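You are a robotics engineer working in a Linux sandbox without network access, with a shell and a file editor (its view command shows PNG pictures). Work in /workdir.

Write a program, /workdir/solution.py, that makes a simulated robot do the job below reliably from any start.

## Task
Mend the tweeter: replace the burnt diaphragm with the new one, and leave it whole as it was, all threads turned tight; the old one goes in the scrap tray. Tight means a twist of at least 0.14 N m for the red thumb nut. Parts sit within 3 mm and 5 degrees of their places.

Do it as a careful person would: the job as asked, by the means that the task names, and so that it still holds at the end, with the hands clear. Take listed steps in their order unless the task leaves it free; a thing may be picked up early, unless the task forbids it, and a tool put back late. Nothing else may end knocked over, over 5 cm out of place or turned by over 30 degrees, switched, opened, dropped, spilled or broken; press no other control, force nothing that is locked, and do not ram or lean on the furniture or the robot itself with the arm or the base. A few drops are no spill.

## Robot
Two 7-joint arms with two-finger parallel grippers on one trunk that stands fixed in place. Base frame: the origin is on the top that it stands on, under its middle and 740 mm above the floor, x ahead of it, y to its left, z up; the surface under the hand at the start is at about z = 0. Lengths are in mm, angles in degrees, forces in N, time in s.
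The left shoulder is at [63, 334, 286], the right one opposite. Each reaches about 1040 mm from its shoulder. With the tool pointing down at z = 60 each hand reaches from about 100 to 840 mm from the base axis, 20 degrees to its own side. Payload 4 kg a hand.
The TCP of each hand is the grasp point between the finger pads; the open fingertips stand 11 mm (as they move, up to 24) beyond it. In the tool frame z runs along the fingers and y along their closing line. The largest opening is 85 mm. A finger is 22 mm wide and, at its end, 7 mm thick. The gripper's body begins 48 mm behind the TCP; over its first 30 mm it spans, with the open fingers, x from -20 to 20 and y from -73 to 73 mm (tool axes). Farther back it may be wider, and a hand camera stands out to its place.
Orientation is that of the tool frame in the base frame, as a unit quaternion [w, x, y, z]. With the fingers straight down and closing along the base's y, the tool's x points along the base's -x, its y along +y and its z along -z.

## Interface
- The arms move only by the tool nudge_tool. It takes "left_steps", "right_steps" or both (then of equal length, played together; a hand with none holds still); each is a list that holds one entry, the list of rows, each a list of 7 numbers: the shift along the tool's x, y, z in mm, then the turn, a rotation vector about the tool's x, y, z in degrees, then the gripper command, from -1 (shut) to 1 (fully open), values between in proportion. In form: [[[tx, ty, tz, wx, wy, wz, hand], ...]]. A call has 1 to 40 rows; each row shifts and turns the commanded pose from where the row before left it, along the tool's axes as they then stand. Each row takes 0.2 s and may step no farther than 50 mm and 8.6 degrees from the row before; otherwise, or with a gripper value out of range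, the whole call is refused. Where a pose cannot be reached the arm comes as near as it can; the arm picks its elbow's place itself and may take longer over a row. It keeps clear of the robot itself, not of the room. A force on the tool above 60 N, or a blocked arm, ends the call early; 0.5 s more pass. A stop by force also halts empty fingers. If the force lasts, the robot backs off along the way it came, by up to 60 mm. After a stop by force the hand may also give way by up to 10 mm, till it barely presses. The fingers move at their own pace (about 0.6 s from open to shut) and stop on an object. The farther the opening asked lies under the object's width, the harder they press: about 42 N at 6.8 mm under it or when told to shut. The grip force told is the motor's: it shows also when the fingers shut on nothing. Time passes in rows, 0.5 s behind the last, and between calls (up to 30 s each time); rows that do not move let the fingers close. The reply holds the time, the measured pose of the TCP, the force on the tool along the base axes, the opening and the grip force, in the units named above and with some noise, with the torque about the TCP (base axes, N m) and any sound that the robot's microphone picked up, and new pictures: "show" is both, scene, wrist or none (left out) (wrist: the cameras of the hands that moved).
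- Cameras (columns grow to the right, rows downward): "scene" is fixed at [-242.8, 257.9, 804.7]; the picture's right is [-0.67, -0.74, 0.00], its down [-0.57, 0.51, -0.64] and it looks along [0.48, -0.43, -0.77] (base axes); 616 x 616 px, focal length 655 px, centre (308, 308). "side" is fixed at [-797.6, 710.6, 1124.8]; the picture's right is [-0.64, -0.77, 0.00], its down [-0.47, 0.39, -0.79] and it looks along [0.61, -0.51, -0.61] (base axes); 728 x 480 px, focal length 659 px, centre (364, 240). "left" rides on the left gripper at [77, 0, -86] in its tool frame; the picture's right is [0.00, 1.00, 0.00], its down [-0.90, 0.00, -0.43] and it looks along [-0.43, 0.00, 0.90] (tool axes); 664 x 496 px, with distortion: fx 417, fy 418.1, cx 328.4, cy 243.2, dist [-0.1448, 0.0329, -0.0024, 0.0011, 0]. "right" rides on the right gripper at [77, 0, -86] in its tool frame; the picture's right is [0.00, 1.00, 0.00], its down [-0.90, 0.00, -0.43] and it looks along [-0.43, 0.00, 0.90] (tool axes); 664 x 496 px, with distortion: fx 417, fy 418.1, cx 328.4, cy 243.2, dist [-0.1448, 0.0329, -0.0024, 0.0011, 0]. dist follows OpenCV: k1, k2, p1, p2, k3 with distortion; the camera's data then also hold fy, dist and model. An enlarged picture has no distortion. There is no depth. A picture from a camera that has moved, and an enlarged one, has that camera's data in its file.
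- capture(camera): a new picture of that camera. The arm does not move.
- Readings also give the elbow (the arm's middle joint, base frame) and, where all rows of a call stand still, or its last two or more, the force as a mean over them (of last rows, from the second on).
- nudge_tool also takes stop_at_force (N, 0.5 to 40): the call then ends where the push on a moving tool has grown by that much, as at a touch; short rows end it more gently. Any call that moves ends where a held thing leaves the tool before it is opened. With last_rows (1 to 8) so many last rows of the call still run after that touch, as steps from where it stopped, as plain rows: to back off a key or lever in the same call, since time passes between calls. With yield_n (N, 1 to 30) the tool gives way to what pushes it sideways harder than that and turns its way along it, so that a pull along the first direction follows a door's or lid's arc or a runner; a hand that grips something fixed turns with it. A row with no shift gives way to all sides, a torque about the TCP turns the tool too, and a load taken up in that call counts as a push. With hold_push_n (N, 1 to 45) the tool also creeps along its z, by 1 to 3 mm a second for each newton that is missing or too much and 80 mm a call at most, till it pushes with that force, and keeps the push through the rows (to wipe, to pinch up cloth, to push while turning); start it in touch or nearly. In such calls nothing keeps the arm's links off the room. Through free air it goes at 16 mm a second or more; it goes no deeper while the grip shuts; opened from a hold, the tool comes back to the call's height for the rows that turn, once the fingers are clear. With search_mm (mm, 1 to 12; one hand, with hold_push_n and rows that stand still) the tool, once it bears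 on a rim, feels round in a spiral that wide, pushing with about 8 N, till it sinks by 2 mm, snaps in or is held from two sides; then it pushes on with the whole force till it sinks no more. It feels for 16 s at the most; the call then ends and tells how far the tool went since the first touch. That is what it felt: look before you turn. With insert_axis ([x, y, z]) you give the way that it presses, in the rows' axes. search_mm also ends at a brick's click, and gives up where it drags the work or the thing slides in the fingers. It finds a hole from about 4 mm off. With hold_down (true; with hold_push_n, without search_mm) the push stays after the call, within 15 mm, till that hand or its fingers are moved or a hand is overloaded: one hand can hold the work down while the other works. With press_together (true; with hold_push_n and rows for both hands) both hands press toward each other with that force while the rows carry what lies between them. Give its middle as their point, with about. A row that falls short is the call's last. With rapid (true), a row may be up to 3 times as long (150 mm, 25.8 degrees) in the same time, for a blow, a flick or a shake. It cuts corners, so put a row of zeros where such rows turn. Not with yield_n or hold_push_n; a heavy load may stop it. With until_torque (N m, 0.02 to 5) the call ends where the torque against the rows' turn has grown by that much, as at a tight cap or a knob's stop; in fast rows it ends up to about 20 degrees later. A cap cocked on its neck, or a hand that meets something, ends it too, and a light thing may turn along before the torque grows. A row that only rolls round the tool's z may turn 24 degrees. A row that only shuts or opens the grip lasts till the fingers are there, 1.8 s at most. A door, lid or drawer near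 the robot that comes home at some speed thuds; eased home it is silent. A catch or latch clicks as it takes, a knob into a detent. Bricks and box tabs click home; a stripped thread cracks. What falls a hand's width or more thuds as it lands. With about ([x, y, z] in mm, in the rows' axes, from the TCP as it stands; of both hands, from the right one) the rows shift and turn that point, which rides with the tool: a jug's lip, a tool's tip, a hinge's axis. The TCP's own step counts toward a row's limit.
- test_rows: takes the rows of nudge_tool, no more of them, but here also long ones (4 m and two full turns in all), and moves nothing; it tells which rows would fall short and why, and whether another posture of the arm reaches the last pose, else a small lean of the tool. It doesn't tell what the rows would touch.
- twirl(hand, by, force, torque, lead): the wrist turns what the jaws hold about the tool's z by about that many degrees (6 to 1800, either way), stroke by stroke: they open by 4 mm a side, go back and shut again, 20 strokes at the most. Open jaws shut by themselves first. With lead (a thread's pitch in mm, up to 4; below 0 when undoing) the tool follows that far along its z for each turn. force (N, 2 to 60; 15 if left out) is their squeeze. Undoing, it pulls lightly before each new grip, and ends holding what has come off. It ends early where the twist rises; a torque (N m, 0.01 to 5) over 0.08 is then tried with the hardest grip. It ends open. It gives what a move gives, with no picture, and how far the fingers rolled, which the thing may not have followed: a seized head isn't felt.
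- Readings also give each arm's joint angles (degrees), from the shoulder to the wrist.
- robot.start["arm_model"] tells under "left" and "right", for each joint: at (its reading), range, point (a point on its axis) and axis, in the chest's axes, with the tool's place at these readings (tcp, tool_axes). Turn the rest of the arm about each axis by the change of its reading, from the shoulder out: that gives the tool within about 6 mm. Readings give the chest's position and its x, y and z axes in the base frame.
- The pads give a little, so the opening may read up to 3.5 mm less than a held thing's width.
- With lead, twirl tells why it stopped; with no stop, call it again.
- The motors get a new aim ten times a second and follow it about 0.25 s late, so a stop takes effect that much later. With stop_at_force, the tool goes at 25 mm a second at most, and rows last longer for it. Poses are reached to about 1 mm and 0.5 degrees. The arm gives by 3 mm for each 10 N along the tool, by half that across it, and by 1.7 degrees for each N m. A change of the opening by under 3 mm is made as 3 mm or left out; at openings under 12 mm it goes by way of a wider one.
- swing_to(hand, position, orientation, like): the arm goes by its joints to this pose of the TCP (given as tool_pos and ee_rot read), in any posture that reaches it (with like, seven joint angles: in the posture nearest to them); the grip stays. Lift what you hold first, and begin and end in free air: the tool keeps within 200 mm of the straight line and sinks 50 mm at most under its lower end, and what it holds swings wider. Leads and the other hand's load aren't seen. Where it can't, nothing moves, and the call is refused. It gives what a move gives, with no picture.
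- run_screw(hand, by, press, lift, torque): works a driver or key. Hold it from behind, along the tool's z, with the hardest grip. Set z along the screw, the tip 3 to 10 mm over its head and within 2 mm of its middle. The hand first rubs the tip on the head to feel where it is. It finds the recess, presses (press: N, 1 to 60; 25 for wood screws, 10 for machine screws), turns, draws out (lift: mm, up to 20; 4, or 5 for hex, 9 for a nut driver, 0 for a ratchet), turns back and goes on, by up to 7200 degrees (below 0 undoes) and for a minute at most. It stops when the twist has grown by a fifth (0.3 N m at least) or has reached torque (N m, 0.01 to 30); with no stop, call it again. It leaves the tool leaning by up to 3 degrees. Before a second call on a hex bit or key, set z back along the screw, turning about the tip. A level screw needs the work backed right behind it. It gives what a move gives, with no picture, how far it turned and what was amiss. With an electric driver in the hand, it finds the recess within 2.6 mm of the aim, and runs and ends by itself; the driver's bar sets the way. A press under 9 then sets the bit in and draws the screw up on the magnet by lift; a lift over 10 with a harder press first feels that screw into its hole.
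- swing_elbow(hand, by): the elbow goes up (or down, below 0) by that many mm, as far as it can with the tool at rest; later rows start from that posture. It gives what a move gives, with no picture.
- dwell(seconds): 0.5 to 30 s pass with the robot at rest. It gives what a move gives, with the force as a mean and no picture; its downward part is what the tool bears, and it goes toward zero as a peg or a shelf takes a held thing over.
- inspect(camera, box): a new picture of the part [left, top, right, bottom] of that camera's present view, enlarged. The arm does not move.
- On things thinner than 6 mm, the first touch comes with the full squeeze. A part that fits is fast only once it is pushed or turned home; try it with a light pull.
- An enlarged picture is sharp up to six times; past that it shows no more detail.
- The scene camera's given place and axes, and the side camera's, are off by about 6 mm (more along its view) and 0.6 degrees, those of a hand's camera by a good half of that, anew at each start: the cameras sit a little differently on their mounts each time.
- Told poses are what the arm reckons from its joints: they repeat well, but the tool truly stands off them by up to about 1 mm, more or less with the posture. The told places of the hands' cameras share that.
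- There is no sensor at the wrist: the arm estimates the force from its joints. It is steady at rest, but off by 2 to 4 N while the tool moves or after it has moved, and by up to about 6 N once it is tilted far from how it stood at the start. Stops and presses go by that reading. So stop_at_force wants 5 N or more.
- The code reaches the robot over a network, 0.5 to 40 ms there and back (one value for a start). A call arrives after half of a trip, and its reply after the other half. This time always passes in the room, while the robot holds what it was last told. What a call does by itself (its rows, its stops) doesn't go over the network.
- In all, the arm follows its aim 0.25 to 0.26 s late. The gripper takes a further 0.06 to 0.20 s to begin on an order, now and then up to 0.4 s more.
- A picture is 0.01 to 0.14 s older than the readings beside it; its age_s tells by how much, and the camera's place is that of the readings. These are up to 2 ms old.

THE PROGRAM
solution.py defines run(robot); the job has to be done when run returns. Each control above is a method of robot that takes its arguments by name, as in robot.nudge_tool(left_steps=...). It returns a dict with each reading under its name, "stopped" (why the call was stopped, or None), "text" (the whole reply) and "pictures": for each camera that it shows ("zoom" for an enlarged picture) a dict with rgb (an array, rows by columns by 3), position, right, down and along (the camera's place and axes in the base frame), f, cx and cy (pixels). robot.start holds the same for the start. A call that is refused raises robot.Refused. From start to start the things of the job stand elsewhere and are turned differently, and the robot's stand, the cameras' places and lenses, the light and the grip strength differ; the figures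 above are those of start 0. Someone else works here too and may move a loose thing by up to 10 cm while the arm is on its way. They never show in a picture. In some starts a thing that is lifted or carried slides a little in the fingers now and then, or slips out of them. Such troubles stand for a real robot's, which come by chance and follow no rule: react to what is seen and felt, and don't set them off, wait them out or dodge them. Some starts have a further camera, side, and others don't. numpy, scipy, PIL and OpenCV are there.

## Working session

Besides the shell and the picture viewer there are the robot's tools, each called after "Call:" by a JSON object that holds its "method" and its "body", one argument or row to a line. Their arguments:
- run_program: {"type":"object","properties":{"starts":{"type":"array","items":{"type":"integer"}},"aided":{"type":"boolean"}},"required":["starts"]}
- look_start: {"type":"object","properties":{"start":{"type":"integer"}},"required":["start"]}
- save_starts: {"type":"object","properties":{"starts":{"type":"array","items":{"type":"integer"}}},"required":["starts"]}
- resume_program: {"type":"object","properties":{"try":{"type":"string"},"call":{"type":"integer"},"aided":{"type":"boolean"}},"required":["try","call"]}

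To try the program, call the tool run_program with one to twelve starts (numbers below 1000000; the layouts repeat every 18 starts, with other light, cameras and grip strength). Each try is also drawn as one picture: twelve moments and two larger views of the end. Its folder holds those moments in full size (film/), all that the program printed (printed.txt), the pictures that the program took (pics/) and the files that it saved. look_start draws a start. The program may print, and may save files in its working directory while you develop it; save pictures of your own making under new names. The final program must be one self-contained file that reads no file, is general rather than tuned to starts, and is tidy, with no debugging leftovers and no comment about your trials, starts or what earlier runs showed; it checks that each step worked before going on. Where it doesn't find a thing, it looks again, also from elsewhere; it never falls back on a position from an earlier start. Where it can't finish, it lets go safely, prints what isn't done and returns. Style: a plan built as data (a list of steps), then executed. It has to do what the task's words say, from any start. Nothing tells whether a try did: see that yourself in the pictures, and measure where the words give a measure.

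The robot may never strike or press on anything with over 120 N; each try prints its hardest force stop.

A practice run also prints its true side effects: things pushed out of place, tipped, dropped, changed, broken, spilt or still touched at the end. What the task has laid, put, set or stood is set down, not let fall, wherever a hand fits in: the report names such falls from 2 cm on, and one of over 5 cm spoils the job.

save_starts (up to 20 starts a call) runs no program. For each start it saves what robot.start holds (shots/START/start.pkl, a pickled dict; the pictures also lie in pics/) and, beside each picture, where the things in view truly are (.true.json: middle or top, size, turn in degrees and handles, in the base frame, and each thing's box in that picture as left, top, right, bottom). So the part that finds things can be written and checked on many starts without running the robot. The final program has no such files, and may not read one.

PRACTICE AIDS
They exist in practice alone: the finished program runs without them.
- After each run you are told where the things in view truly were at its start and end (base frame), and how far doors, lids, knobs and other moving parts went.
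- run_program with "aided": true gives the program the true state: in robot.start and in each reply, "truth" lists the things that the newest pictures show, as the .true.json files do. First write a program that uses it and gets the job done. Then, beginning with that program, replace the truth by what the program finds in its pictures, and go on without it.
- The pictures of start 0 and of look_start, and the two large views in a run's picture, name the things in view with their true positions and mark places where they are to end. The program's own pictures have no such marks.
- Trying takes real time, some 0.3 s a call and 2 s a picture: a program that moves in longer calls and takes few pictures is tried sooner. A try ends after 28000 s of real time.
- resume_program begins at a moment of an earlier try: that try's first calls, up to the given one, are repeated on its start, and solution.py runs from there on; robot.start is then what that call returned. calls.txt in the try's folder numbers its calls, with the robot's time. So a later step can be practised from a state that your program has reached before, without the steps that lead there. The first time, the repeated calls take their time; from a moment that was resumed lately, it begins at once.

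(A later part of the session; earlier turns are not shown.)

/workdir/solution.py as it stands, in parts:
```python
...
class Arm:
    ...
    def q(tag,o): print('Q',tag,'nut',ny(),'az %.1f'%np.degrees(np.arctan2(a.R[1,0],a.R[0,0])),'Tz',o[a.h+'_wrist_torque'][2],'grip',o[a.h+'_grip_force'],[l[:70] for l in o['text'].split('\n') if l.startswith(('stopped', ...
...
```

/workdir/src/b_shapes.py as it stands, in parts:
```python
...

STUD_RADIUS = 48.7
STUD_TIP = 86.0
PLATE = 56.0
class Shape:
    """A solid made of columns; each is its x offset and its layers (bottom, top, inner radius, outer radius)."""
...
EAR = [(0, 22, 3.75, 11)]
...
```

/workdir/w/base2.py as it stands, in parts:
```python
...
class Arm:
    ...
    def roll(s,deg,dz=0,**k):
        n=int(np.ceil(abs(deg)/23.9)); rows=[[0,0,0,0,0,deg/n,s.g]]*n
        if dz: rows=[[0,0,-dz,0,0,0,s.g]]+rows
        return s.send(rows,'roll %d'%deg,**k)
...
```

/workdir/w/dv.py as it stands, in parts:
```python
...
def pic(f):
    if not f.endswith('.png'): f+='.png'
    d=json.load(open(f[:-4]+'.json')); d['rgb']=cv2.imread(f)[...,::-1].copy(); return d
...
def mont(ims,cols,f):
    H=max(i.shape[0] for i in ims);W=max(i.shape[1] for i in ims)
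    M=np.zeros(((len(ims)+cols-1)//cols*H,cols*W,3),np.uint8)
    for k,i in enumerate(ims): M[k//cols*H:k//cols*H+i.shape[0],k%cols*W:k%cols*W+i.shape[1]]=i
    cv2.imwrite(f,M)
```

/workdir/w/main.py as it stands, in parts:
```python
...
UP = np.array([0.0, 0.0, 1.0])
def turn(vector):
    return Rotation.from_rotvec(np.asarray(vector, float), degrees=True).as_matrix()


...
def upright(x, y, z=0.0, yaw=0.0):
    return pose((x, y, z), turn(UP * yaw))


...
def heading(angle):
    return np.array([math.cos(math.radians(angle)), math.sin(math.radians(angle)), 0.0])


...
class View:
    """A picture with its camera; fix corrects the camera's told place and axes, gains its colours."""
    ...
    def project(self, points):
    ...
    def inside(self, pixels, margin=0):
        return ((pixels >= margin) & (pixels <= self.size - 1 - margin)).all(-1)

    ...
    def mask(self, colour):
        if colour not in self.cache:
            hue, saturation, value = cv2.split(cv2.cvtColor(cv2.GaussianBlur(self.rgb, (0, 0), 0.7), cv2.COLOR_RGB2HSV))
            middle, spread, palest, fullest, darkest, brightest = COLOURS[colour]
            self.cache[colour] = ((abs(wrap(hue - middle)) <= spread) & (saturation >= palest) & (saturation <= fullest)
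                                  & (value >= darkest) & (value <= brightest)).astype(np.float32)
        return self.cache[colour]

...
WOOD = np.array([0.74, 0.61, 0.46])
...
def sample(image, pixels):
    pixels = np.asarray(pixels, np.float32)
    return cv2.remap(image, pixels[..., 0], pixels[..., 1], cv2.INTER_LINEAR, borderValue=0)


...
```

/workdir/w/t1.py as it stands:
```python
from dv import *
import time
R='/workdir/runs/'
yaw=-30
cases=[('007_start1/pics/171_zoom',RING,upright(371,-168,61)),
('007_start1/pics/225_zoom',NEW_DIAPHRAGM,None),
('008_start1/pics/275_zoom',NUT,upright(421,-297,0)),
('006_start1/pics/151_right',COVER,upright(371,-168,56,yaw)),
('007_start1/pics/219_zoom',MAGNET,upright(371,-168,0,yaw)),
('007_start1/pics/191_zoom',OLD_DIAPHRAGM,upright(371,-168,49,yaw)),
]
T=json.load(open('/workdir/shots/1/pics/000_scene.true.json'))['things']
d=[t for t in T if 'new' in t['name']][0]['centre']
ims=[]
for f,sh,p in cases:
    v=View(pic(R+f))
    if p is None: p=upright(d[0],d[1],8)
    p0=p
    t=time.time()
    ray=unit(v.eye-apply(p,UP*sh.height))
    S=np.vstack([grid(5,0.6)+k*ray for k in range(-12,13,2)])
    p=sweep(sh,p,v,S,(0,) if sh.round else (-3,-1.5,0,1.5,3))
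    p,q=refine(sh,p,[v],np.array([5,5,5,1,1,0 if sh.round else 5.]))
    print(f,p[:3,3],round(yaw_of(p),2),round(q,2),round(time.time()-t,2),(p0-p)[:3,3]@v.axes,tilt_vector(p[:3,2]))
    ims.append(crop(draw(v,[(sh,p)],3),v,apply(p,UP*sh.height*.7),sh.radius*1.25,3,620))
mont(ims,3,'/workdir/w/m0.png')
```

View /workdir/w/m2.png

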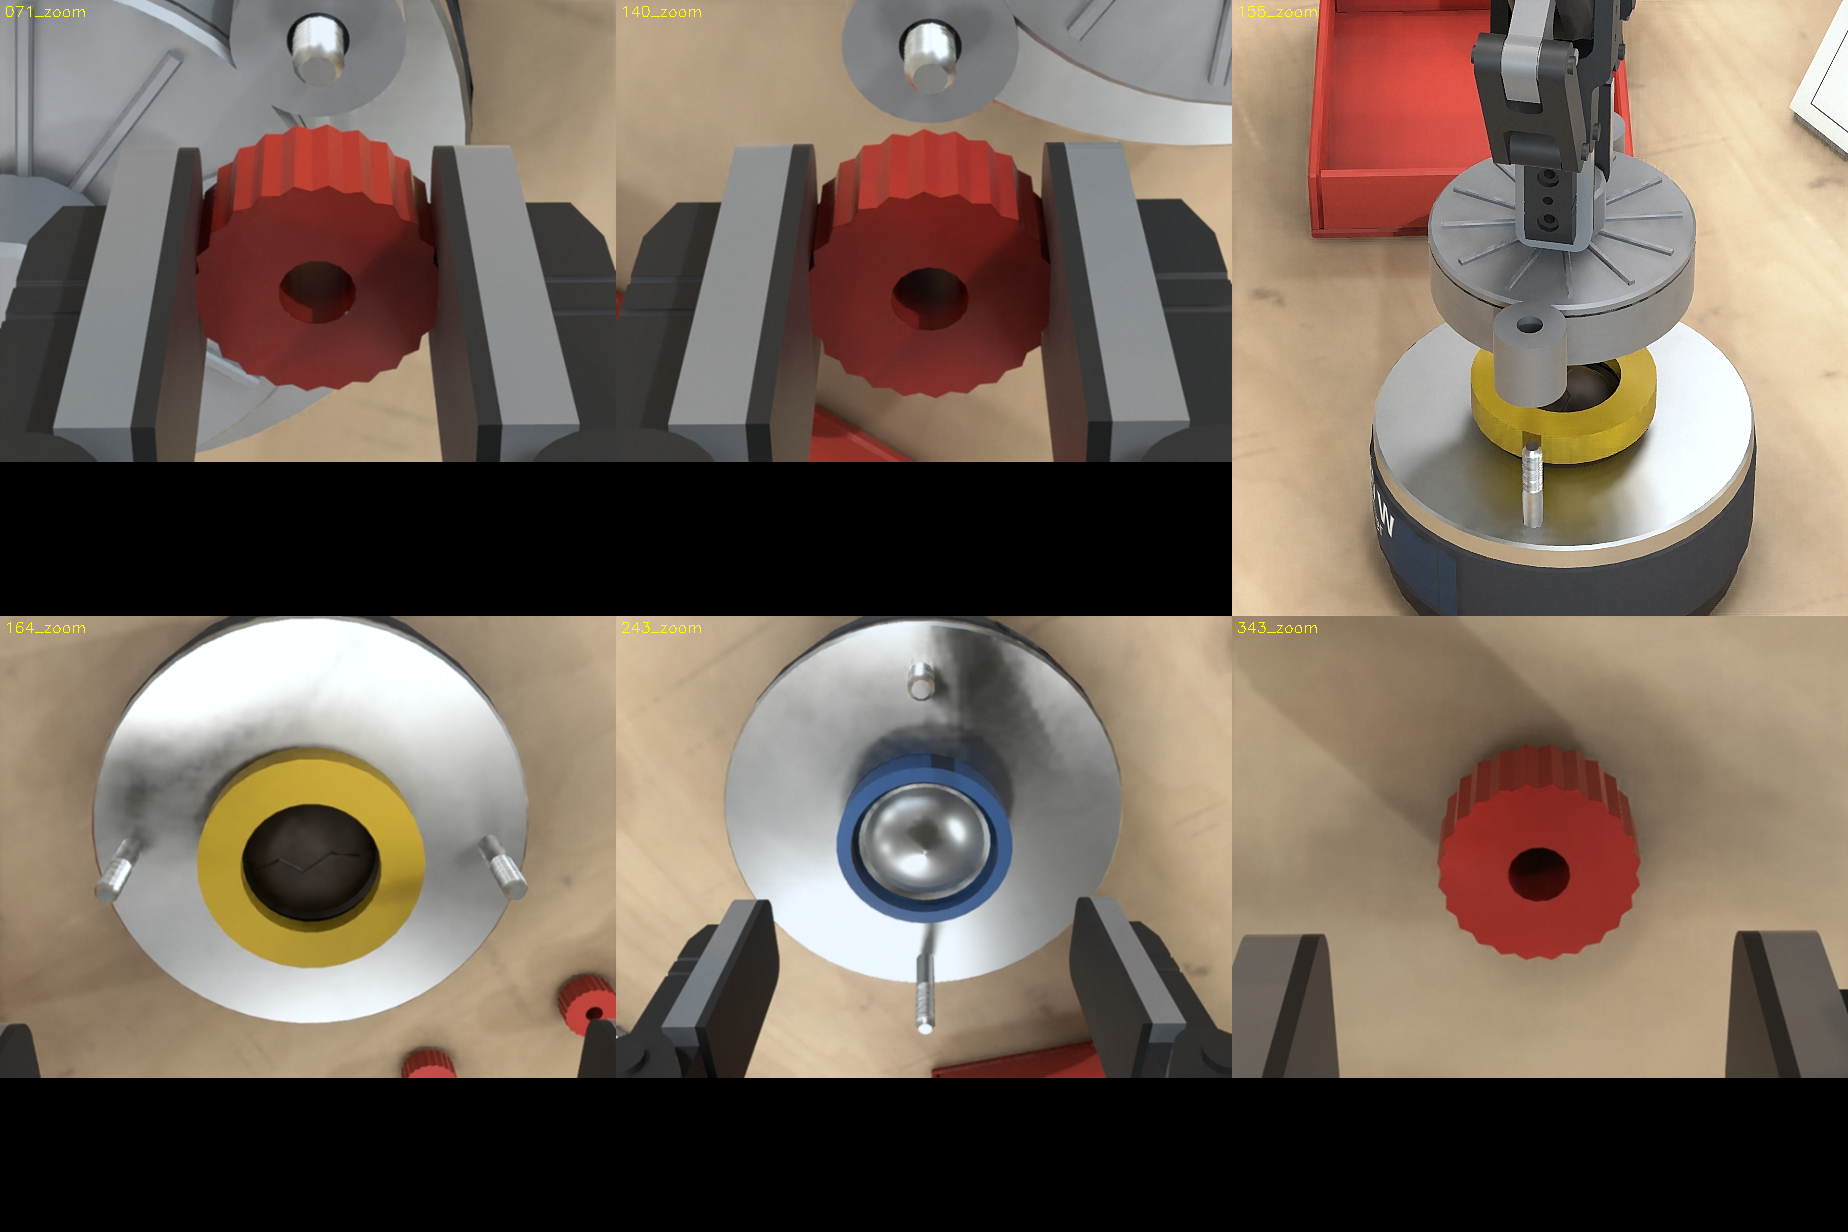

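```bash
cd /workdir && python3 - <<'E'
import json,numpy as np
d=[]
for s in range(18):
    T=json.load(open(f'shots/{s}/pics/000_scene.true.json'))['things']
    n=[np.array(t['centre']) for t in T if 'nut' in t['name']]
    if len(n)==2: d.append(np.linalg.norm(n[0]-n[1]))
print(np.mean(d)/2,np.std(d)/2/len(d)**.5)
E
python3 - <<'E'
import re
s=open('/workdir/src/b_shapes.py').read()
i=s.index('EAR = ')
s=s[:i]+'''EAR = [(0, 22, 3.5, 10.5)]
STUD = [(PLATE, STUD_TIP - 2, 0, 3), (STUD_TIP - 2, STUD_TIP, 0, 1.9)]
NUT = Shape("red", (0, [(0, 3, 3.3, 7), (3, 13, 3.3, 10.7)]))
RING = Shape("yellow", (0, [(0, 4.5, 25.5, 29), (4.5, 11, 18, 29)]))
DIAPHRAGM_LAYERS = [(0, 7, 21, 22), (7, 15, 0, 25), (15, 19, 21, 25)]
NEW_DIAPHRAGM = Shape("blue", (0, DIAPHRAGM_LAYERS))
OLD_DIAPHRAGM = Shape("dark", (0, DIAPHRAGM_LAYERS))
COVER = Shape("grey", (0, [(0, 22, 0, 40), (22, 37.5, 0, 13)]), (STUD_RADIUS, EAR), (-STUD_RADIUS, EAR))
MAGNET = Shape("any", (0, [(8, 50, 0, 61), (50, 55.5, 24.5, 60)]), (STUD_RADIUS, STUD), (-STUD_RADIUS, STUD))
'''
s=s.replace('STUD_RADIUS = 48.7','STUD_RADIUS = 49.0')
open('/workdir/src/b_shapes.py','w').write(s)
E
cd w; sed -i "s/^L=\[fit('007_start1\/pics\/171.*/&\nscan(L,0,np.array([18.]),np.arange(-2,10,.2))/" t2.py; python3 t2.py; python3 t1.py
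```

```text
49.08438062354748 0.048889471237176185
007_start1/pics/171_zoom [ 371.97 -167.95   62.04] -0.0 0.86
007_start1/pics/186_right [ 520.94 -214.87    0.79] -0.0 0.97
006_start1/pics/163_right [ 370.77 -169.4    61.  ] -0.0 0.92
   [(18.0, 9.8, 0.75), (18.0, 5.4, 0.58), (18.0, -0.4, 0.24)]
   [(17.9, 11.0, 0.83), (29.1, 10.8, 0.79), (16.9, 7.4, 0.77), (15.5, 3.8, 0.4), (25.4, -2.0, 0.26), (23.1, 13.8, 0.01), (22.4, 12.0, 0.01), (25.5, 7.0, 0.01), (24.8, 9.4, 0.01)]
007_start1/pics/225_zoom [607.74 -70.49   6.62] -0.0 0.91
007_start1/pics/228_right [605.29 -74.35   6.66] -0.0 0.64
   [(19.1, 15.4, 0.79), (21.0, 19.0, 0.68), (25.1, 19.0, 0.59), (17.5, 14.0, 0.54), (18.4, 12.6, 0.49), (25.1, 8.4, 0.37), (24.7, 6.8, 0.37), (20.2, 9.6, 0.36), (21.3, 12.2, 0.35)]
007_start1/pics/191_zoom [ 371.88 -167.67   47.76] -0.0 0.94
   [(25.1, 18.8, 0.75), (21.0, 19.0, 0.69), (19.4, 14.6, 0.45), (20.3, 16.2, 0.43), (25.7, 11.6, 0.39), (25.0, 8.2, 0.37), (24.7, 6.8, 0.36), (23.8, 14.4, 0.34), (22.2, 10.4, 0.32)]
007_start1/pics/219_zoom [ 371.35 -169.06    0.99] -29.21 0.71
007_start1/pics/212_zoom [ 372.05 -167.92    0.96] -29.77 0.79
007_start1/pics/216_zoom [ 372.21 -167.81    1.66] -29.8 0.71
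   [(24.5, 55.6, 0.85), (20.6, 55.6, 0.73), (15.1, 59.6, 0.71), (22.2, 58.4, 0.53), (16.0, 62.6, 0.52), (23.2, 51.2, 0.51), (17.1, 59.8, 0.51), (15.6, 63.8, 0.5), (20.6, 48.8, 0.44)]
   [(59.1, 55.6, 0.57), (60.0, 54.6, 0.56), (63.1, 51.4, 0.27), (60.5, 58.8, 0.2), (59.7, 42.0, 0.2), (61.4, 40.0, 0.16), (62.8, 46.6, 0.12), (63.5, 57.8, 0.09), (63.8, 59.2, 0.09)]
   [(60.1, 1.2, 0.21), (60.2, 4.4, 0.2), (59.7, -3.0, 0.19), (60.7, 9.8, 0.18), (60.6, 8.4, 0.18), (56.1, 7.0, 0.17), (56.0, 2.4, 0.17), (55.6, -3.0, 0.16), (62.5, -2.6, 0.13)]
006_start1/pics/151_right [ 371.22 -169.06   56.08] -30.05 0.61
006_start1/pics/152_right [ 371.51 -168.65   56.47] -30.09 0.64
006_start1/pics/161_right [ 510.86 -318.89    1.43] -29.72 0.66
   [(40.0, 21.8, 0.47), (39.2, 22.8, 0.43), (42.6, 17.8, 0.31), (40.6, 4.6, 0.25), (41.9, 13.6, 0.24), (42.5, 25.2, 0.18), (37.8, 0.0, 0.12), (37.6, -1.6, 0.12), (36.0, -3.0, 0.12)]
   [(13.0, 37.0, 0.41), (11.5, 38.2, 0.4), (12.5, 35.8, 0.38), (12.9, 24.0, 0.18), (15.5, 31.2, 0.14), (15.6, 26.2, 0.14), (14.8, 22.4, 0.11), (15.9, 37.0, 0.07)]
   [(3.4, 22.6, 0.8), (10.3, 22.6, 0.5), (7.2, 15.0, 0.32), (6.8, 22.4, 0.02)]
   [(3.5, 22.2, 0.82), (10.3, 22.6, 0.52), (7.4, 15.0, 0.3)]
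   [(3.4, 21.8, 0.83), (10.3, 22.2, 0.54), (7.4, 15.0, 0.29)]
   [(3.4, 22.8, 0.83), (10.4, 23.2, 0.56), (7.2, 15.0, 0.39)]
   [(3.4, 22.6, 0.85), (10.3, 23.2, 0.59), (7.4, 15.0, 0.38)]
   [(3.4, 22.2, 0.86), (10.3, 22.6, 0.61), (7.5, 15.0, 0.36)]
007_start1/pics/171_zoom [ 374.05 -169.12   68.57] -0.0 0.86 0.22 [ 0.54 -0.33  8.21] [ 0.15  0.05 -0.  ]
007_start1/pics/225_zoom [609.85 -71.66  13.13] 0.0 0.9 0.13 [5.3  0.08 5.73] [ 0.15  0.1  -0.  ]
008_start1/pics/275_zoom [ 423.62 -296.64    7.54] -0.0 0.95 0.05 [-0.62 -0.94  7.92] [ 0.01  0.   -0.  ]
006_start1/pics/151_right [ 372.34 -166.89   62.5 ] -30.04 0.62 0.87 [-0.64 -1.36  6.56] [ 0.04  0.09 -0.  ]
007_start1/pics/219_zoom [ 372.18 -167.22    7.75] -29.72 0.69 1.09 [-0.64 -2.16  7.54] [-0.48  0.52  0.  ]
007_start1/pics/191_zoom [ 374.01 -168.87   54.33] -30.0 0.94 0.11 [0.75 0.46 6.12] [ 0.16  0.03 -0.  ]
```

View /workdir/w/m0.png

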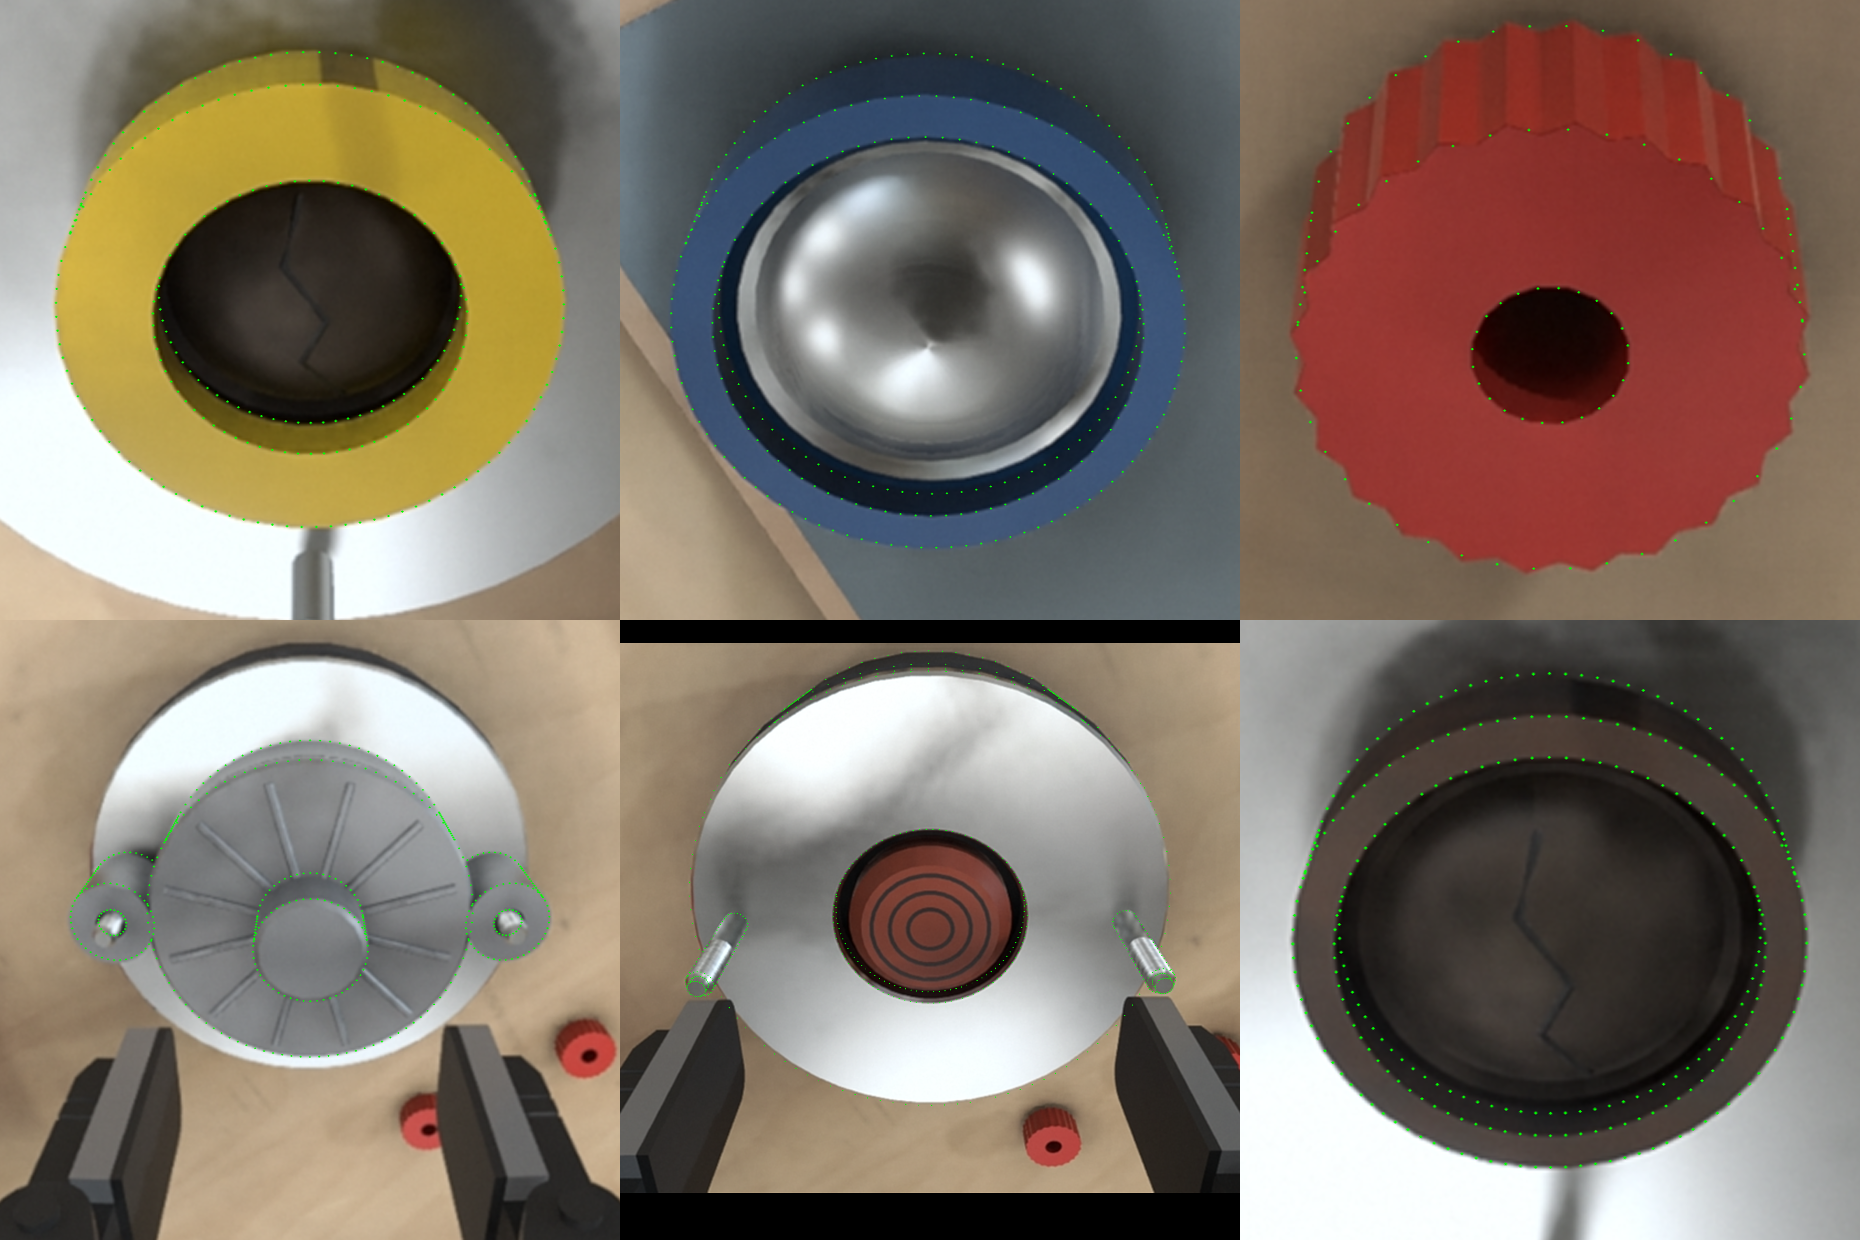

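```bash
cd /workdir && cat > src/d_find.py <<'E'


# ---------------------------------------------------------------- spotting things by their colours

CELL = 3.0
CELLS = np.stack(np.meshgrid(np.arange(-120, 1000, CELL), np.arange(-800, 800, CELL), indexing="ij"), -1)
TRAY_SIZE = np.array([150.0, 120.0, 30.0])


def cell_of(point):
    index = np.rint((np.asarray(point)[..., :2] - CELLS[0, 0]) / CELL).astype(int).clip(0, np.array(CELLS.shape[:2]) - 1)
    return index[..., 0], index[..., 1]


def within(point, radius):
    return np.linalg.norm(CELLS - point[:2], axis=-1) <= radius


def from_above(view, colour, z):
    """Where the view shows that colour, mapped onto the level z."""
    if ("level", z) not in view.cache:
        view.cache["level", z] = view.project(np.dstack([CELLS, np.full(CELLS.shape[:2], z)])).astype(np.float32)
    return sample(view.mask(colour), view.cache["level", z])


def white_balance(picture):
    """The gains that give the table top, the commonest warm colour ahead of the robot, the colour WOOD."""
    view = View(picture)
    ahead = CELLS[(abs(CELLS[..., 0] - 350) < 300) & (abs(CELLS[..., 1]) < 400)]
    pixels = view.project(np.c_[ahead, np.zeros(len(ahead))])
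    columns, rows = np.rint(pixels[view.inside(pixels)]).astype(int).T
    colours = view.rgb[rows, columns]
    red, green, blue = colours.T
    warm = colours[(red > 0.3) & (green < red) & (blue < green) & (blue < 0.82 * red) & (green > 0.66 * red)]
    if len(warm) < 300:
        return np.ones(3)
    return WOOD / np.median(warm[warm[:, 0] >= np.percentile(warm[:, 0], 30)], axis=0)


def share(image, kernel):
    kernel = np.asarray(kernel, np.float32)
    return cv2.filter2D(image, -1, kernel / kernel.sum(), borderType=cv2.BORDER_CONSTANT)


def offsets_to(reach):
    steps = np.arange(-math.ceil(reach / CELL), math.ceil(reach / CELL) + 1) * CELL
    return np.stack(np.meshgrid(steps, steps, indexing="ij"), -1)


def band(inner, outer, middle=(0, 0)):
    radii = np.linalg.norm(offsets_to(outer + np.linalg.norm(middle)) - middle, axis=-1)
    return (radii >= inner) & (radii <= outer)


def box(size, yaw):
    local = offsets_to(np.hypot(*size[:2]) / 2 + 25) @ turn(UP * yaw)[:2, :2]
    return (abs(local) - size[:2] / 2).max(-1)


def best_places(scores, z, yaws=(0,), count=3, least=0.0):
    """The (score, pose) pairs at the highest peaks of a stack of maps, one map for each yaw."""
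    scores = np.reshape(scores, (len(yaws), *CELLS.shape[:2]))
    top, found = scores.max(0), []
    while len(found) < count and top.max() > least:
        index = np.unravel_index(top.argmax(), top.shape)
        found.append((float(top[index]), upright(*CELLS[index], z, yaws[scores[:, index[0], index[1]].argmax()])))
        top[within(CELLS[index], 20)] = 0
    return found


def surroundings(view, radius):
    """How much of the ground round each place is table, board, tray or metal rather than printed paper."""
    ground = np.maximum(from_above(view, "table", 0), from_above(view, "slate", 0))
    return share(ground, band(radius + 10, radius + 45))


def spot_tweeter(view):
    red = share(from_above(view, "red", 88), band(0, 7))
    body = share(from_above(view, "grey", 78), band(0, 33)) * surroundings(view, 61)
    yaws = np.arange(0, 180, 6)
    scores = []
    for yaw in yaws:
        dx, dy = np.rint(heading(yaw)[:2] * STUD_RADIUS / CELL).astype(int)
        scores.append(body * np.minimum(np.roll(red, (dx, dy), (0, 1)), np.roll(red, (-dx, -dy), (0, 1))))
    return best_places(scores, 0, yaws, least=0.1)


def spot_tray(view):
    red = from_above(view, "red", 27)
    yaws = np.arange(0, 180, 6)
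    edges = [box(TRAY_SIZE, yaw) for yaw in yaws]
    scores = [share(red, edge <= 0) - 0.7 * share(red, (edge > 0) & (edge < 20)) for edge in edges]
    return best_places(scores, 0, yaws, count=1, least=0.4)


def spot_part(view, shape, z):
    """Where a part of that shape may lie with its underside at z."""
    _, _, _, inner, outer = shape.layers[shape.layers[:, 0] == 0][0 if shape is COVER else -1]
    colour = from_above(view, shape.colour, z + shape.height * (0.55 if shape is COVER else 0.85))
    if shape in (NUT, OLD_DIAPHRAGM):
        inner = 0
    scores = share(colour, band(inner - 1, outer)) - share(colour, band(outer + 7, outer + 16))
    return best_places(scores, z, least=0.25)
E
cat > w/t3.py <<'E'
from dv import *
import time
for s in range(18):
  for cam in ('scene','side'):
    p=pic(f'/workdir/shots/{s}/pics/000_{cam}')
    T=json.load(open(f'/workdir/shots/{s}/pics/000_scene.true.json'))['things']
    g=lambda n:[np.array(t.get('centre',t.get('top'))[:2]) for t in T if n in t['name']]
    t=time.time()
    G=white_balance(p); v=View(p,gains=G)
    f=lambda L,n:' '.join('%.2f/%d'%(sc,np.linalg.norm(q[:2,3]-g(n)[0]) if g(n) else -1) for sc,q in L)
    L=spot_part(v,NEW_DIAPHRAGM,6); su=surroundings(v,25); L=sorted([(sc*su[cell_of(q[:3,3])],q) for sc,q in L],key=lambda a:-a[0])
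    print(s,cam,G,'TW',f(spot_tweeter(v),'magnet'),'| TR',f(spot_tray(v),'tray'),'| D',f(L,'new'),'%.1f'%(time.time()-t))
E
cd w; python3 t3.py
```

```text
0 scene [1.1  1.07 1.1 ] TW 0.69/10 0.23/329 0.20/19 | TR 0.88/9 | D 0.21/15 0.6
0 side [0.98 0.98 1.01] TW 0.48/11 0.17/8 | TR 0.82/13 | D  0.5
1 scene [0.91 0.85 0.78] TW 0.71/8 0.52/12 0.40/22 | TR 0.85/9 | D 0.14/7 0.5
1 side [0.92 0.9  0.86] TW 0.72/8 0.14/306 0.13/25 | TR 0.83/8 | D  0.5
2 scene [0.92 0.92 0.95] TW 0.55/5 | TR 0.81/31 | D 0.12/6 0.5
2 side [0.94 0.92 0.94] TW 0.64/3 0.11/23 | TR 0.84/8 | D  0.5
3 scene [1.09 1.07 1.04] TW 0.61/2 0.18/17 | TR 0.76/3 | D  0.5
3 side [1.1  1.05 0.99] TW 0.70/5 0.25/17 | TR 0.89/5 | D  0.5
4 scene [1.33 1.25 1.2 ] TW 0.81/7 0.14/261 0.13/315 | TR 0.91/3 | D 0.12/8 0.5
4 side [1.19 1.16 1.14] TW 0.74/8 0.21/13 | TR 0.76/5 | D 0.14/3 0.5
5 scene [0.98 0.97 1.01] TW 0.66/5 0.15/24 | TR 0.90/7 | D  0.5
5 side [1.11 1.1  1.11] TW 0.79/10 0.20/11 0.10/264 | TR 0.79/9 | D 0.25/5 0.5
6 scene [0.99 0.97 0.94] TW 0.71/2 | TR 0.92/4 | D 0.14/5 0.5
6 side [1.19 1.16 1.14] TW 0.61/11 0.16/309 | TR 0.87/19 | D  0.5
7 scene [1.08 1.07 1.11] TW 0.79/9 0.15/27 | TR 0.86/25 | D  0.5
7 side [1.08 1.05 1.04] TW 0.53/18 0.19/33 | TR 0.45/44 | D  0.5
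8 scene [1.08 1.1  1.14] TW 0.65/7 | TR 0.89/2 | D  0.5
8 side [1.14 1.16 1.18] TW 0.61/6 | TR 0.83/4 | D  0.5
9 scene [0.93 0.93 0.94] TW 0.70/3 0.17/23 | TR 0.81/3 | D  0.5
9 side [0.99 0.97 0.99] TW 0.74/9 0.56/24 0.17/14 | TR 0.81/9 | D  0.5
10 scene [0.99 1.02 1.04] TW 0.78/9 0.18/23 | TR 0.70/33 | D  0.5
10 side [1.03 1.04 1.06] TW 0.83/8 0.10/19 | TR 0.87/12 | D  0.5
11 scene [0.98 0.97 0.97] TW 0.62/18 0.29/51 0.27/37 | TR 0.74/21 | D 0.18/19 0.5
11 side [0.96 0.94 0.92] TW 0.71/18 0.15/12 | TR 0.90/11 | D  0.5
12 scene [1.12 1.1  1.11] TW 0.78/12 0.23/9 0.13/213 | TR 0.88/3 | D 0.17/9 0.5
12 side [1.1  1.1  1.12] TW 0.77/7 0.16/26 | TR 0.92/9 | D 0.12/14 0.5
13 scene [1.05 1.04 1.04] TW 0.67/22 0.15/221 0.12/235 | TR 0.83/22 | D  0.5
13 side [1.13 1.1  1.09] TW 0.79/3 | TR 0.73/34 | D 0.20/1 0.5
14 scene [0.98 0.98 1.02] TW 0.47/8 | TR 0.83/10 | D  0.5
14 side [0.78 0.84 0.86] TW 0.68/18 0.30/39 | TR 0.75/17 | D 0.18/17 0.5
15 scene [0.96 0.94 0.92] TW 0.47/12 | TR 0.88/9 | D  0.5
15 side [0.92 0.93 0.91] TW  | TR 0.92/7 | D  0.5
16 scene [0.98 0.96 0.98] TW 0.64/7 0.43/19 0.23/27 | TR 0.83/12 | D  0.6
16 side [1.05 1.01 1.03] TW 0.56/4 0.12/23 | TR 0.85/8 | D 0.13/8 0.5
17 scene [1.14 1.14 1.14] TW 0.74/8 0.23/28 0.21/346 | TR 0.82/19 | D  0.5
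17 side [1.09 1.09 1.09] TW 0.71/6 0.19/358 0.17/354 | TR 0.81/4 | D  0.5
```

```bash
cd /workdir/w && cat > t4.py <<'E'
from dv import *
def classes(v):
    im=np.zeros((*v.rgb.shape[:2],3),np.uint8)
    for c,col in (('table',(90,130,160)),('grey',(170,170,170)),('dark',(60,0,60)),('slate',(200,170,90)),('red',(0,0,255)),('yellow',(0,255,255)),('blue',(255,40,0))): im[v.mask(c)>0]=col
    return im
ims=[]
for f in sys.argv[1:]:
    p=pic('/workdir/'+f); v=View(p,gains=white_balance(p)); ims.append(cv2.resize(classes(v),(460,460),interpolation=cv2.INTER_AREA))
mont(ims,4,'m0.png')
E
python3 t4.py shots/{3,7,10,13,14,17}/pics/000_scene runs/007_start1/pics/{180,201,207,224}_right runs/006_start1/pics/{161,163}_right
```

```text
(no output)
```

View /workdir/w/m0.png

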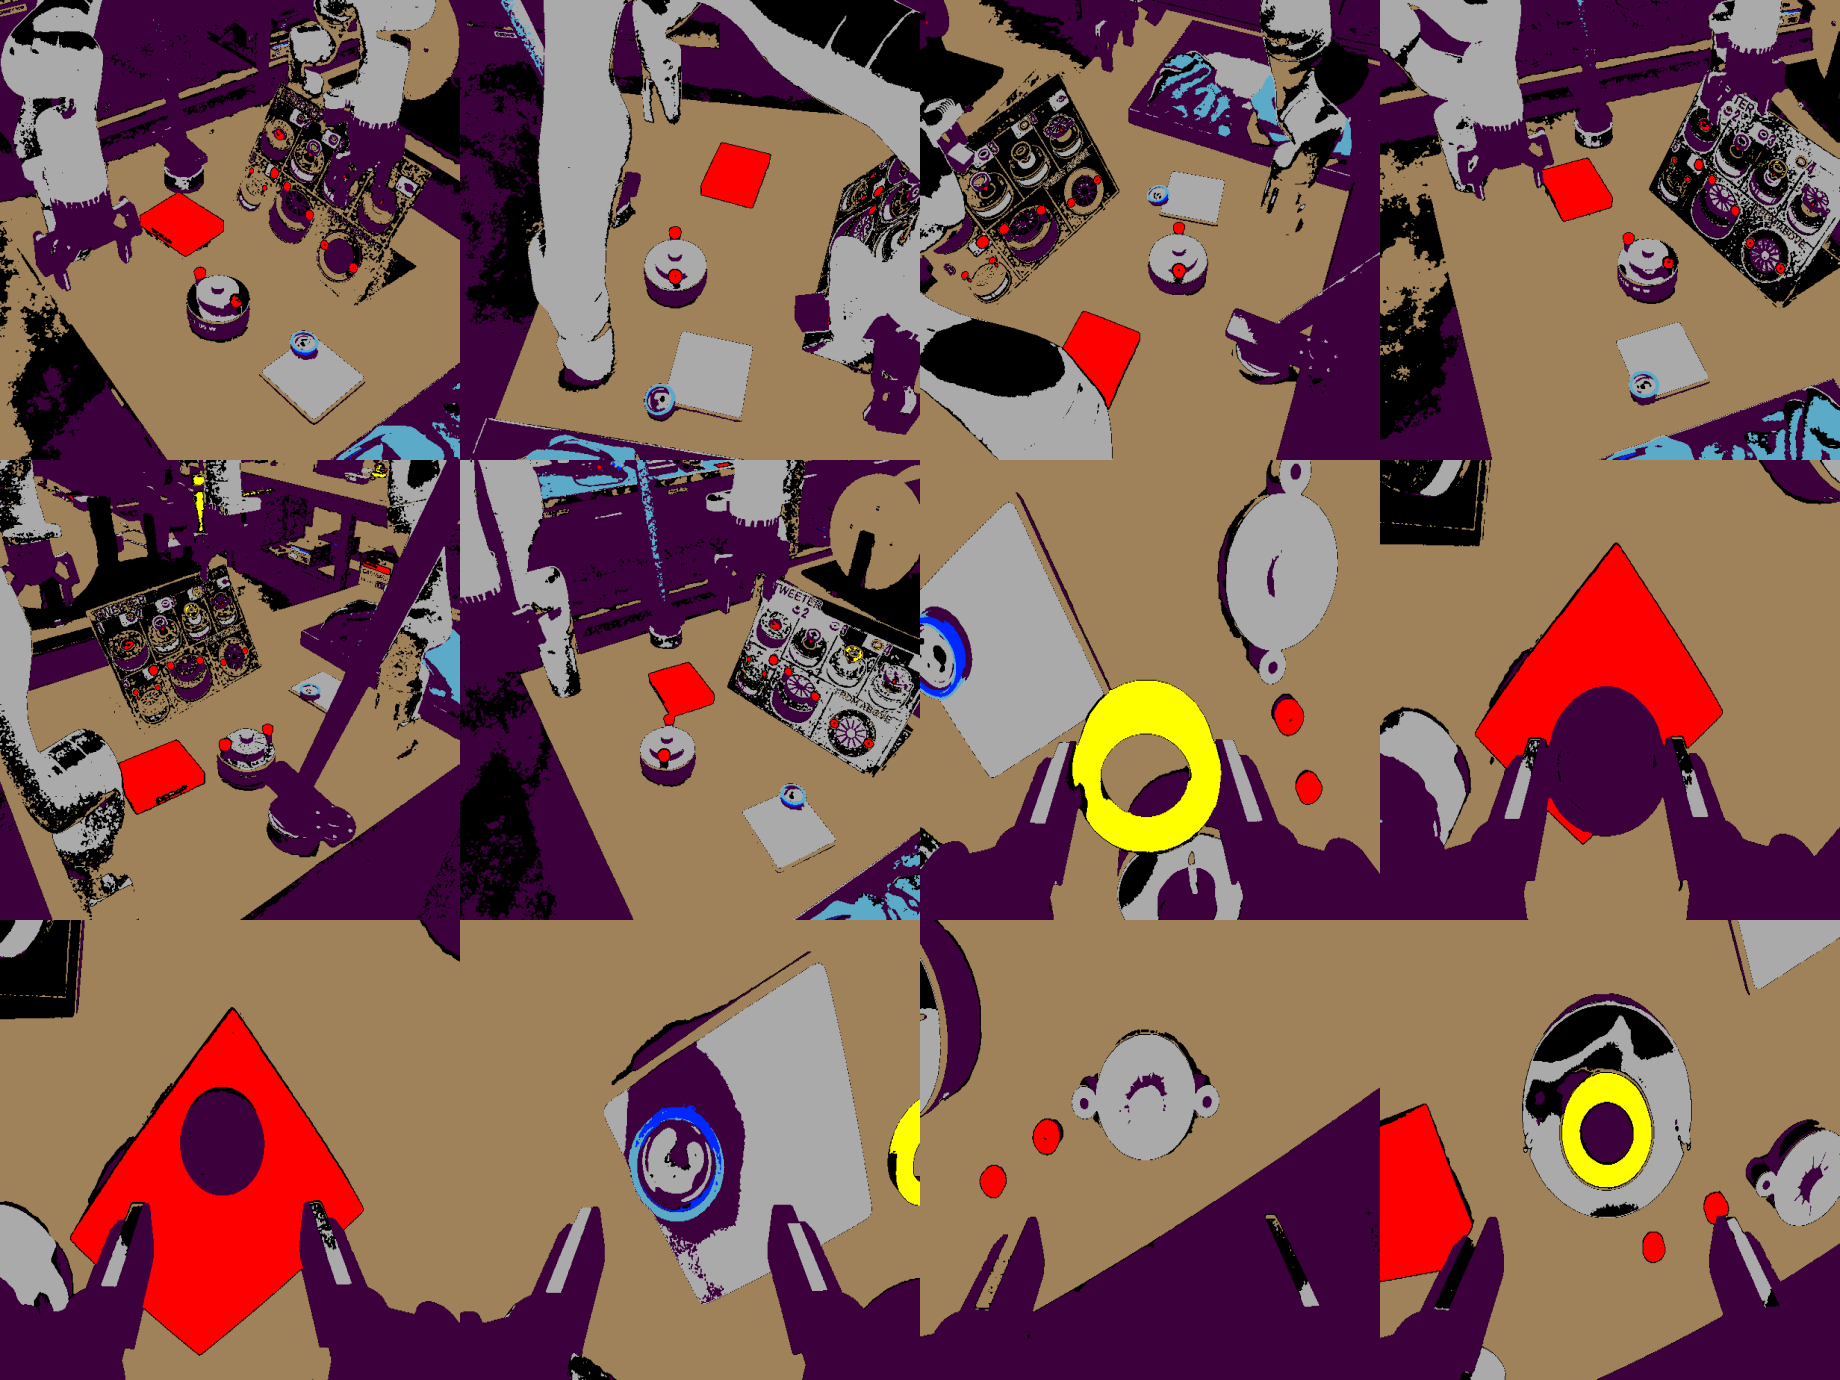

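```bash
cd /workdir/w && cat > t5.py <<'E'
from dv import *
import main
np.set_printoptions(precision=2)
main.WOOD=np.array([0.76,0.655,0.53])
def hsv(c): return cv2.cvtColor(np.float32(c).reshape(-1,1,3),cv2.COLOR_RGB2HSV)[:,0]
A={}
for s in range(18):
  for cam in ('scene','side'):
    p=pic(f'/workdir/shots/{s}/pics/000_{cam}')
    T=json.load(open(f'/workdir/shots/{s}/pics/000_{cam}.true.json'))['things']
    v=View(p,gains=white_balance(p))
    for t in T:
        if 'box' not in t: continue
        l,u,r,b=t['box']; px=v.rgb[max(u,0):b,max(l,0):r].reshape(-1,3)
        if len(px)<50: continue
        h=hsv(px)
        if 'cover' in t['name']: c=np.median(px[(h[:,1]<.2)&(h[:,2]>.3)&(h[:,2]<.8)],0); k='cover'
        elif 'board' in t['name']: c=np.median(px[(px[:,2]>px[:,0]*.97)&(h[:,2]>.3)],0); k='board'
        elif 'new' in t['name']: i=np.argsort(px[:,0]/(px[:,2]+.05))[:len(px)//6]; c=np.median(px[i],0); k='blue'
        elif 'leaflet' in t['name']: m=(h[:,2]>.55)&(px[:,1]>px[:,0]*.93)&(px[:,2]<px[:,1]*.96); c=np.median(px[m],0); k='leaf'
        elif 'nut' in t['name']: i=np.argsort(px[:,1]/(px[:,0]+.05))[:len(px)//3]; c=np.median(px[i],0); k='nut'
        else: continue
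        A.setdefault(k,[]).append([*hsv(c)[0],c[1]/c[0],c[2]/c[0]])
    m=np.array([t['centre'] for t in T if 'magnet' in t['name']] or [[300,-100,0]])[0]
    P=CELLS[within(m,250)]; u=v.project(np.c_[P,0*P[:,0]]); u=np.rint(u[v.inside(u)]).astype(int); px=v.rgb[u[:,1],u[:,0]]; h=hsv(px)
    h=h[(abs(h[:,0]-32)<12)&(h[:,1]>.2)&(h[:,1]<.6)&(h[:,2]>.45)]
    A.setdefault('table5',[]).append(np.percentile(h,5,axis=0)); A.setdefault('table95',[]).append(np.percentile(h,95,axis=0))
for k,a in A.items():
    a=np.array(a); a=a[~np.isnan(a).any(1)]; print(k,len(a)); print(np.percentile(a,[0,10,50,90,100],axis=0).T)
for f,pts in (('runs/006_start1/pics/161_right',dict(table=(200,100),floor=(500,330),cover=(300,170),nut=(180,225))),('runs/007_start1/pics/224_right',dict(table=(100,100),board=(450,200),boardsh=(350,190),blue=(312,312),side=(315,208),yel=(650,220))),('runs/007_start1/pics/207_right',dict(leaf=(90,95),old=(300,240),oldrim=(265,240),tray=(300,340)))):
    p=pic('/workdir/'+f); v=View(p,gains=white_balance(p)); print(white_balance(p),{k:hsv(v.rgb[y-1:y+2,x-1:x+2].mean((0,1)))[0] for k,(x,y) in pts.items()})
E
python3 t5.py 2>&1 | grep -v -i -e warn -e 'return\|ret ='
```

```text
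blue 36
[[208.25 214.04 216.57 219.24 220.85]
 [  0.25   0.4    0.5    0.59   0.62]
 [  0.19   0.23   0.27   0.35   0.62]
 [  1.18   1.24   1.42   1.57   1.63]
 [  1.34   1.67   2.02   2.46   2.66]]
cover 36
[[  7.4    8.78 249.09 327.94 353.  ]
 [  0.     0.01   0.03   0.06   0.11]
 [  0.44   0.49   0.54   0.62   0.64]
 [  0.96   0.97   0.98   0.99   1.  ]
 [  0.89   0.94   0.98   1.01   1.02]]
nut 72
[[2.82 3.64 5.52 7.64 8.53]
 [0.6  0.68 0.77 0.81 0.87]
 [0.3  0.34 0.47 0.62 0.78]
 [0.21 0.26 0.3  0.37 0.44]
 [0.13 0.19 0.23 0.32 0.4 ]]
leaf 36
[[29.4  32.13 37.16 43.76 50.36]
 [ 0.06  0.07  0.09  0.12  0.14]
 [ 0.58  0.71  0.78  0.84  0.88]
 [ 0.94  0.95  0.96  0.98  0.99]
 [ 0.86  0.88  0.91  0.93  0.94]]
board 32
[[183.55 188.18 200.87 207.3  334.76]
 [  0.03   0.06   0.09   0.11   0.13]
 [  0.54   0.57   0.6    0.66   0.88]
 [  0.97   1.05   1.07   1.08   1.09]
 [  0.98   1.07   1.1    1.12   1.15]]
table5 36
[[27.19 27.65 29.55 30.96 31.16]
 [ 0.25  0.27  0.28  0.29  0.31]
 [ 0.5   0.55  0.57  0.6   0.62]]
table95 36
[[31.95 32.85 34.34 35.42 36.44]
 [ 0.32  0.33  0.34  0.37  0.4 ]
 [ 0.8   0.8   0.83  0.86  0.86]]
[1.04 1.02 0.99] {'table': array([34.48,  0.28,  0.86], dtype=float32), 'floor': array([35.01,  0.14,  0.18], dtype=float32), 'cover': array([189.46,   0.02,   0.52], dtype=float32), 'nut': array([3.58, 0.63, 0.8 ], dtype=float32)}
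[1.08 1.06 1.04] {'table': array([33.16,  0.34,  0.66], dtype=float32), 'board': array([193.59,   0.08,   0.54], dtype=float32), 'boardsh': array([195.04,   0.11,   0.25], dtype=float32), 'blue': array([215.09,   0.67,   0.14], dtype=float32), 'side': array([215.02,   0.52,   0.41], dtype=float32), 'yel': array([43.69,  0.8 ,  0.57], dtype=float32)}
[0.97 0.96 0.94] {'leaf': array([45.18,  0.09,  0.88], dtype=float32), 'old': array([26.48,  0.21,  0.24], dtype=float32), 'oldrim': array([21.87,  0.27,  0.24], dtype=float32), 'tray': array([4.58, 0.71, 0.56], dtype=float32)}
```

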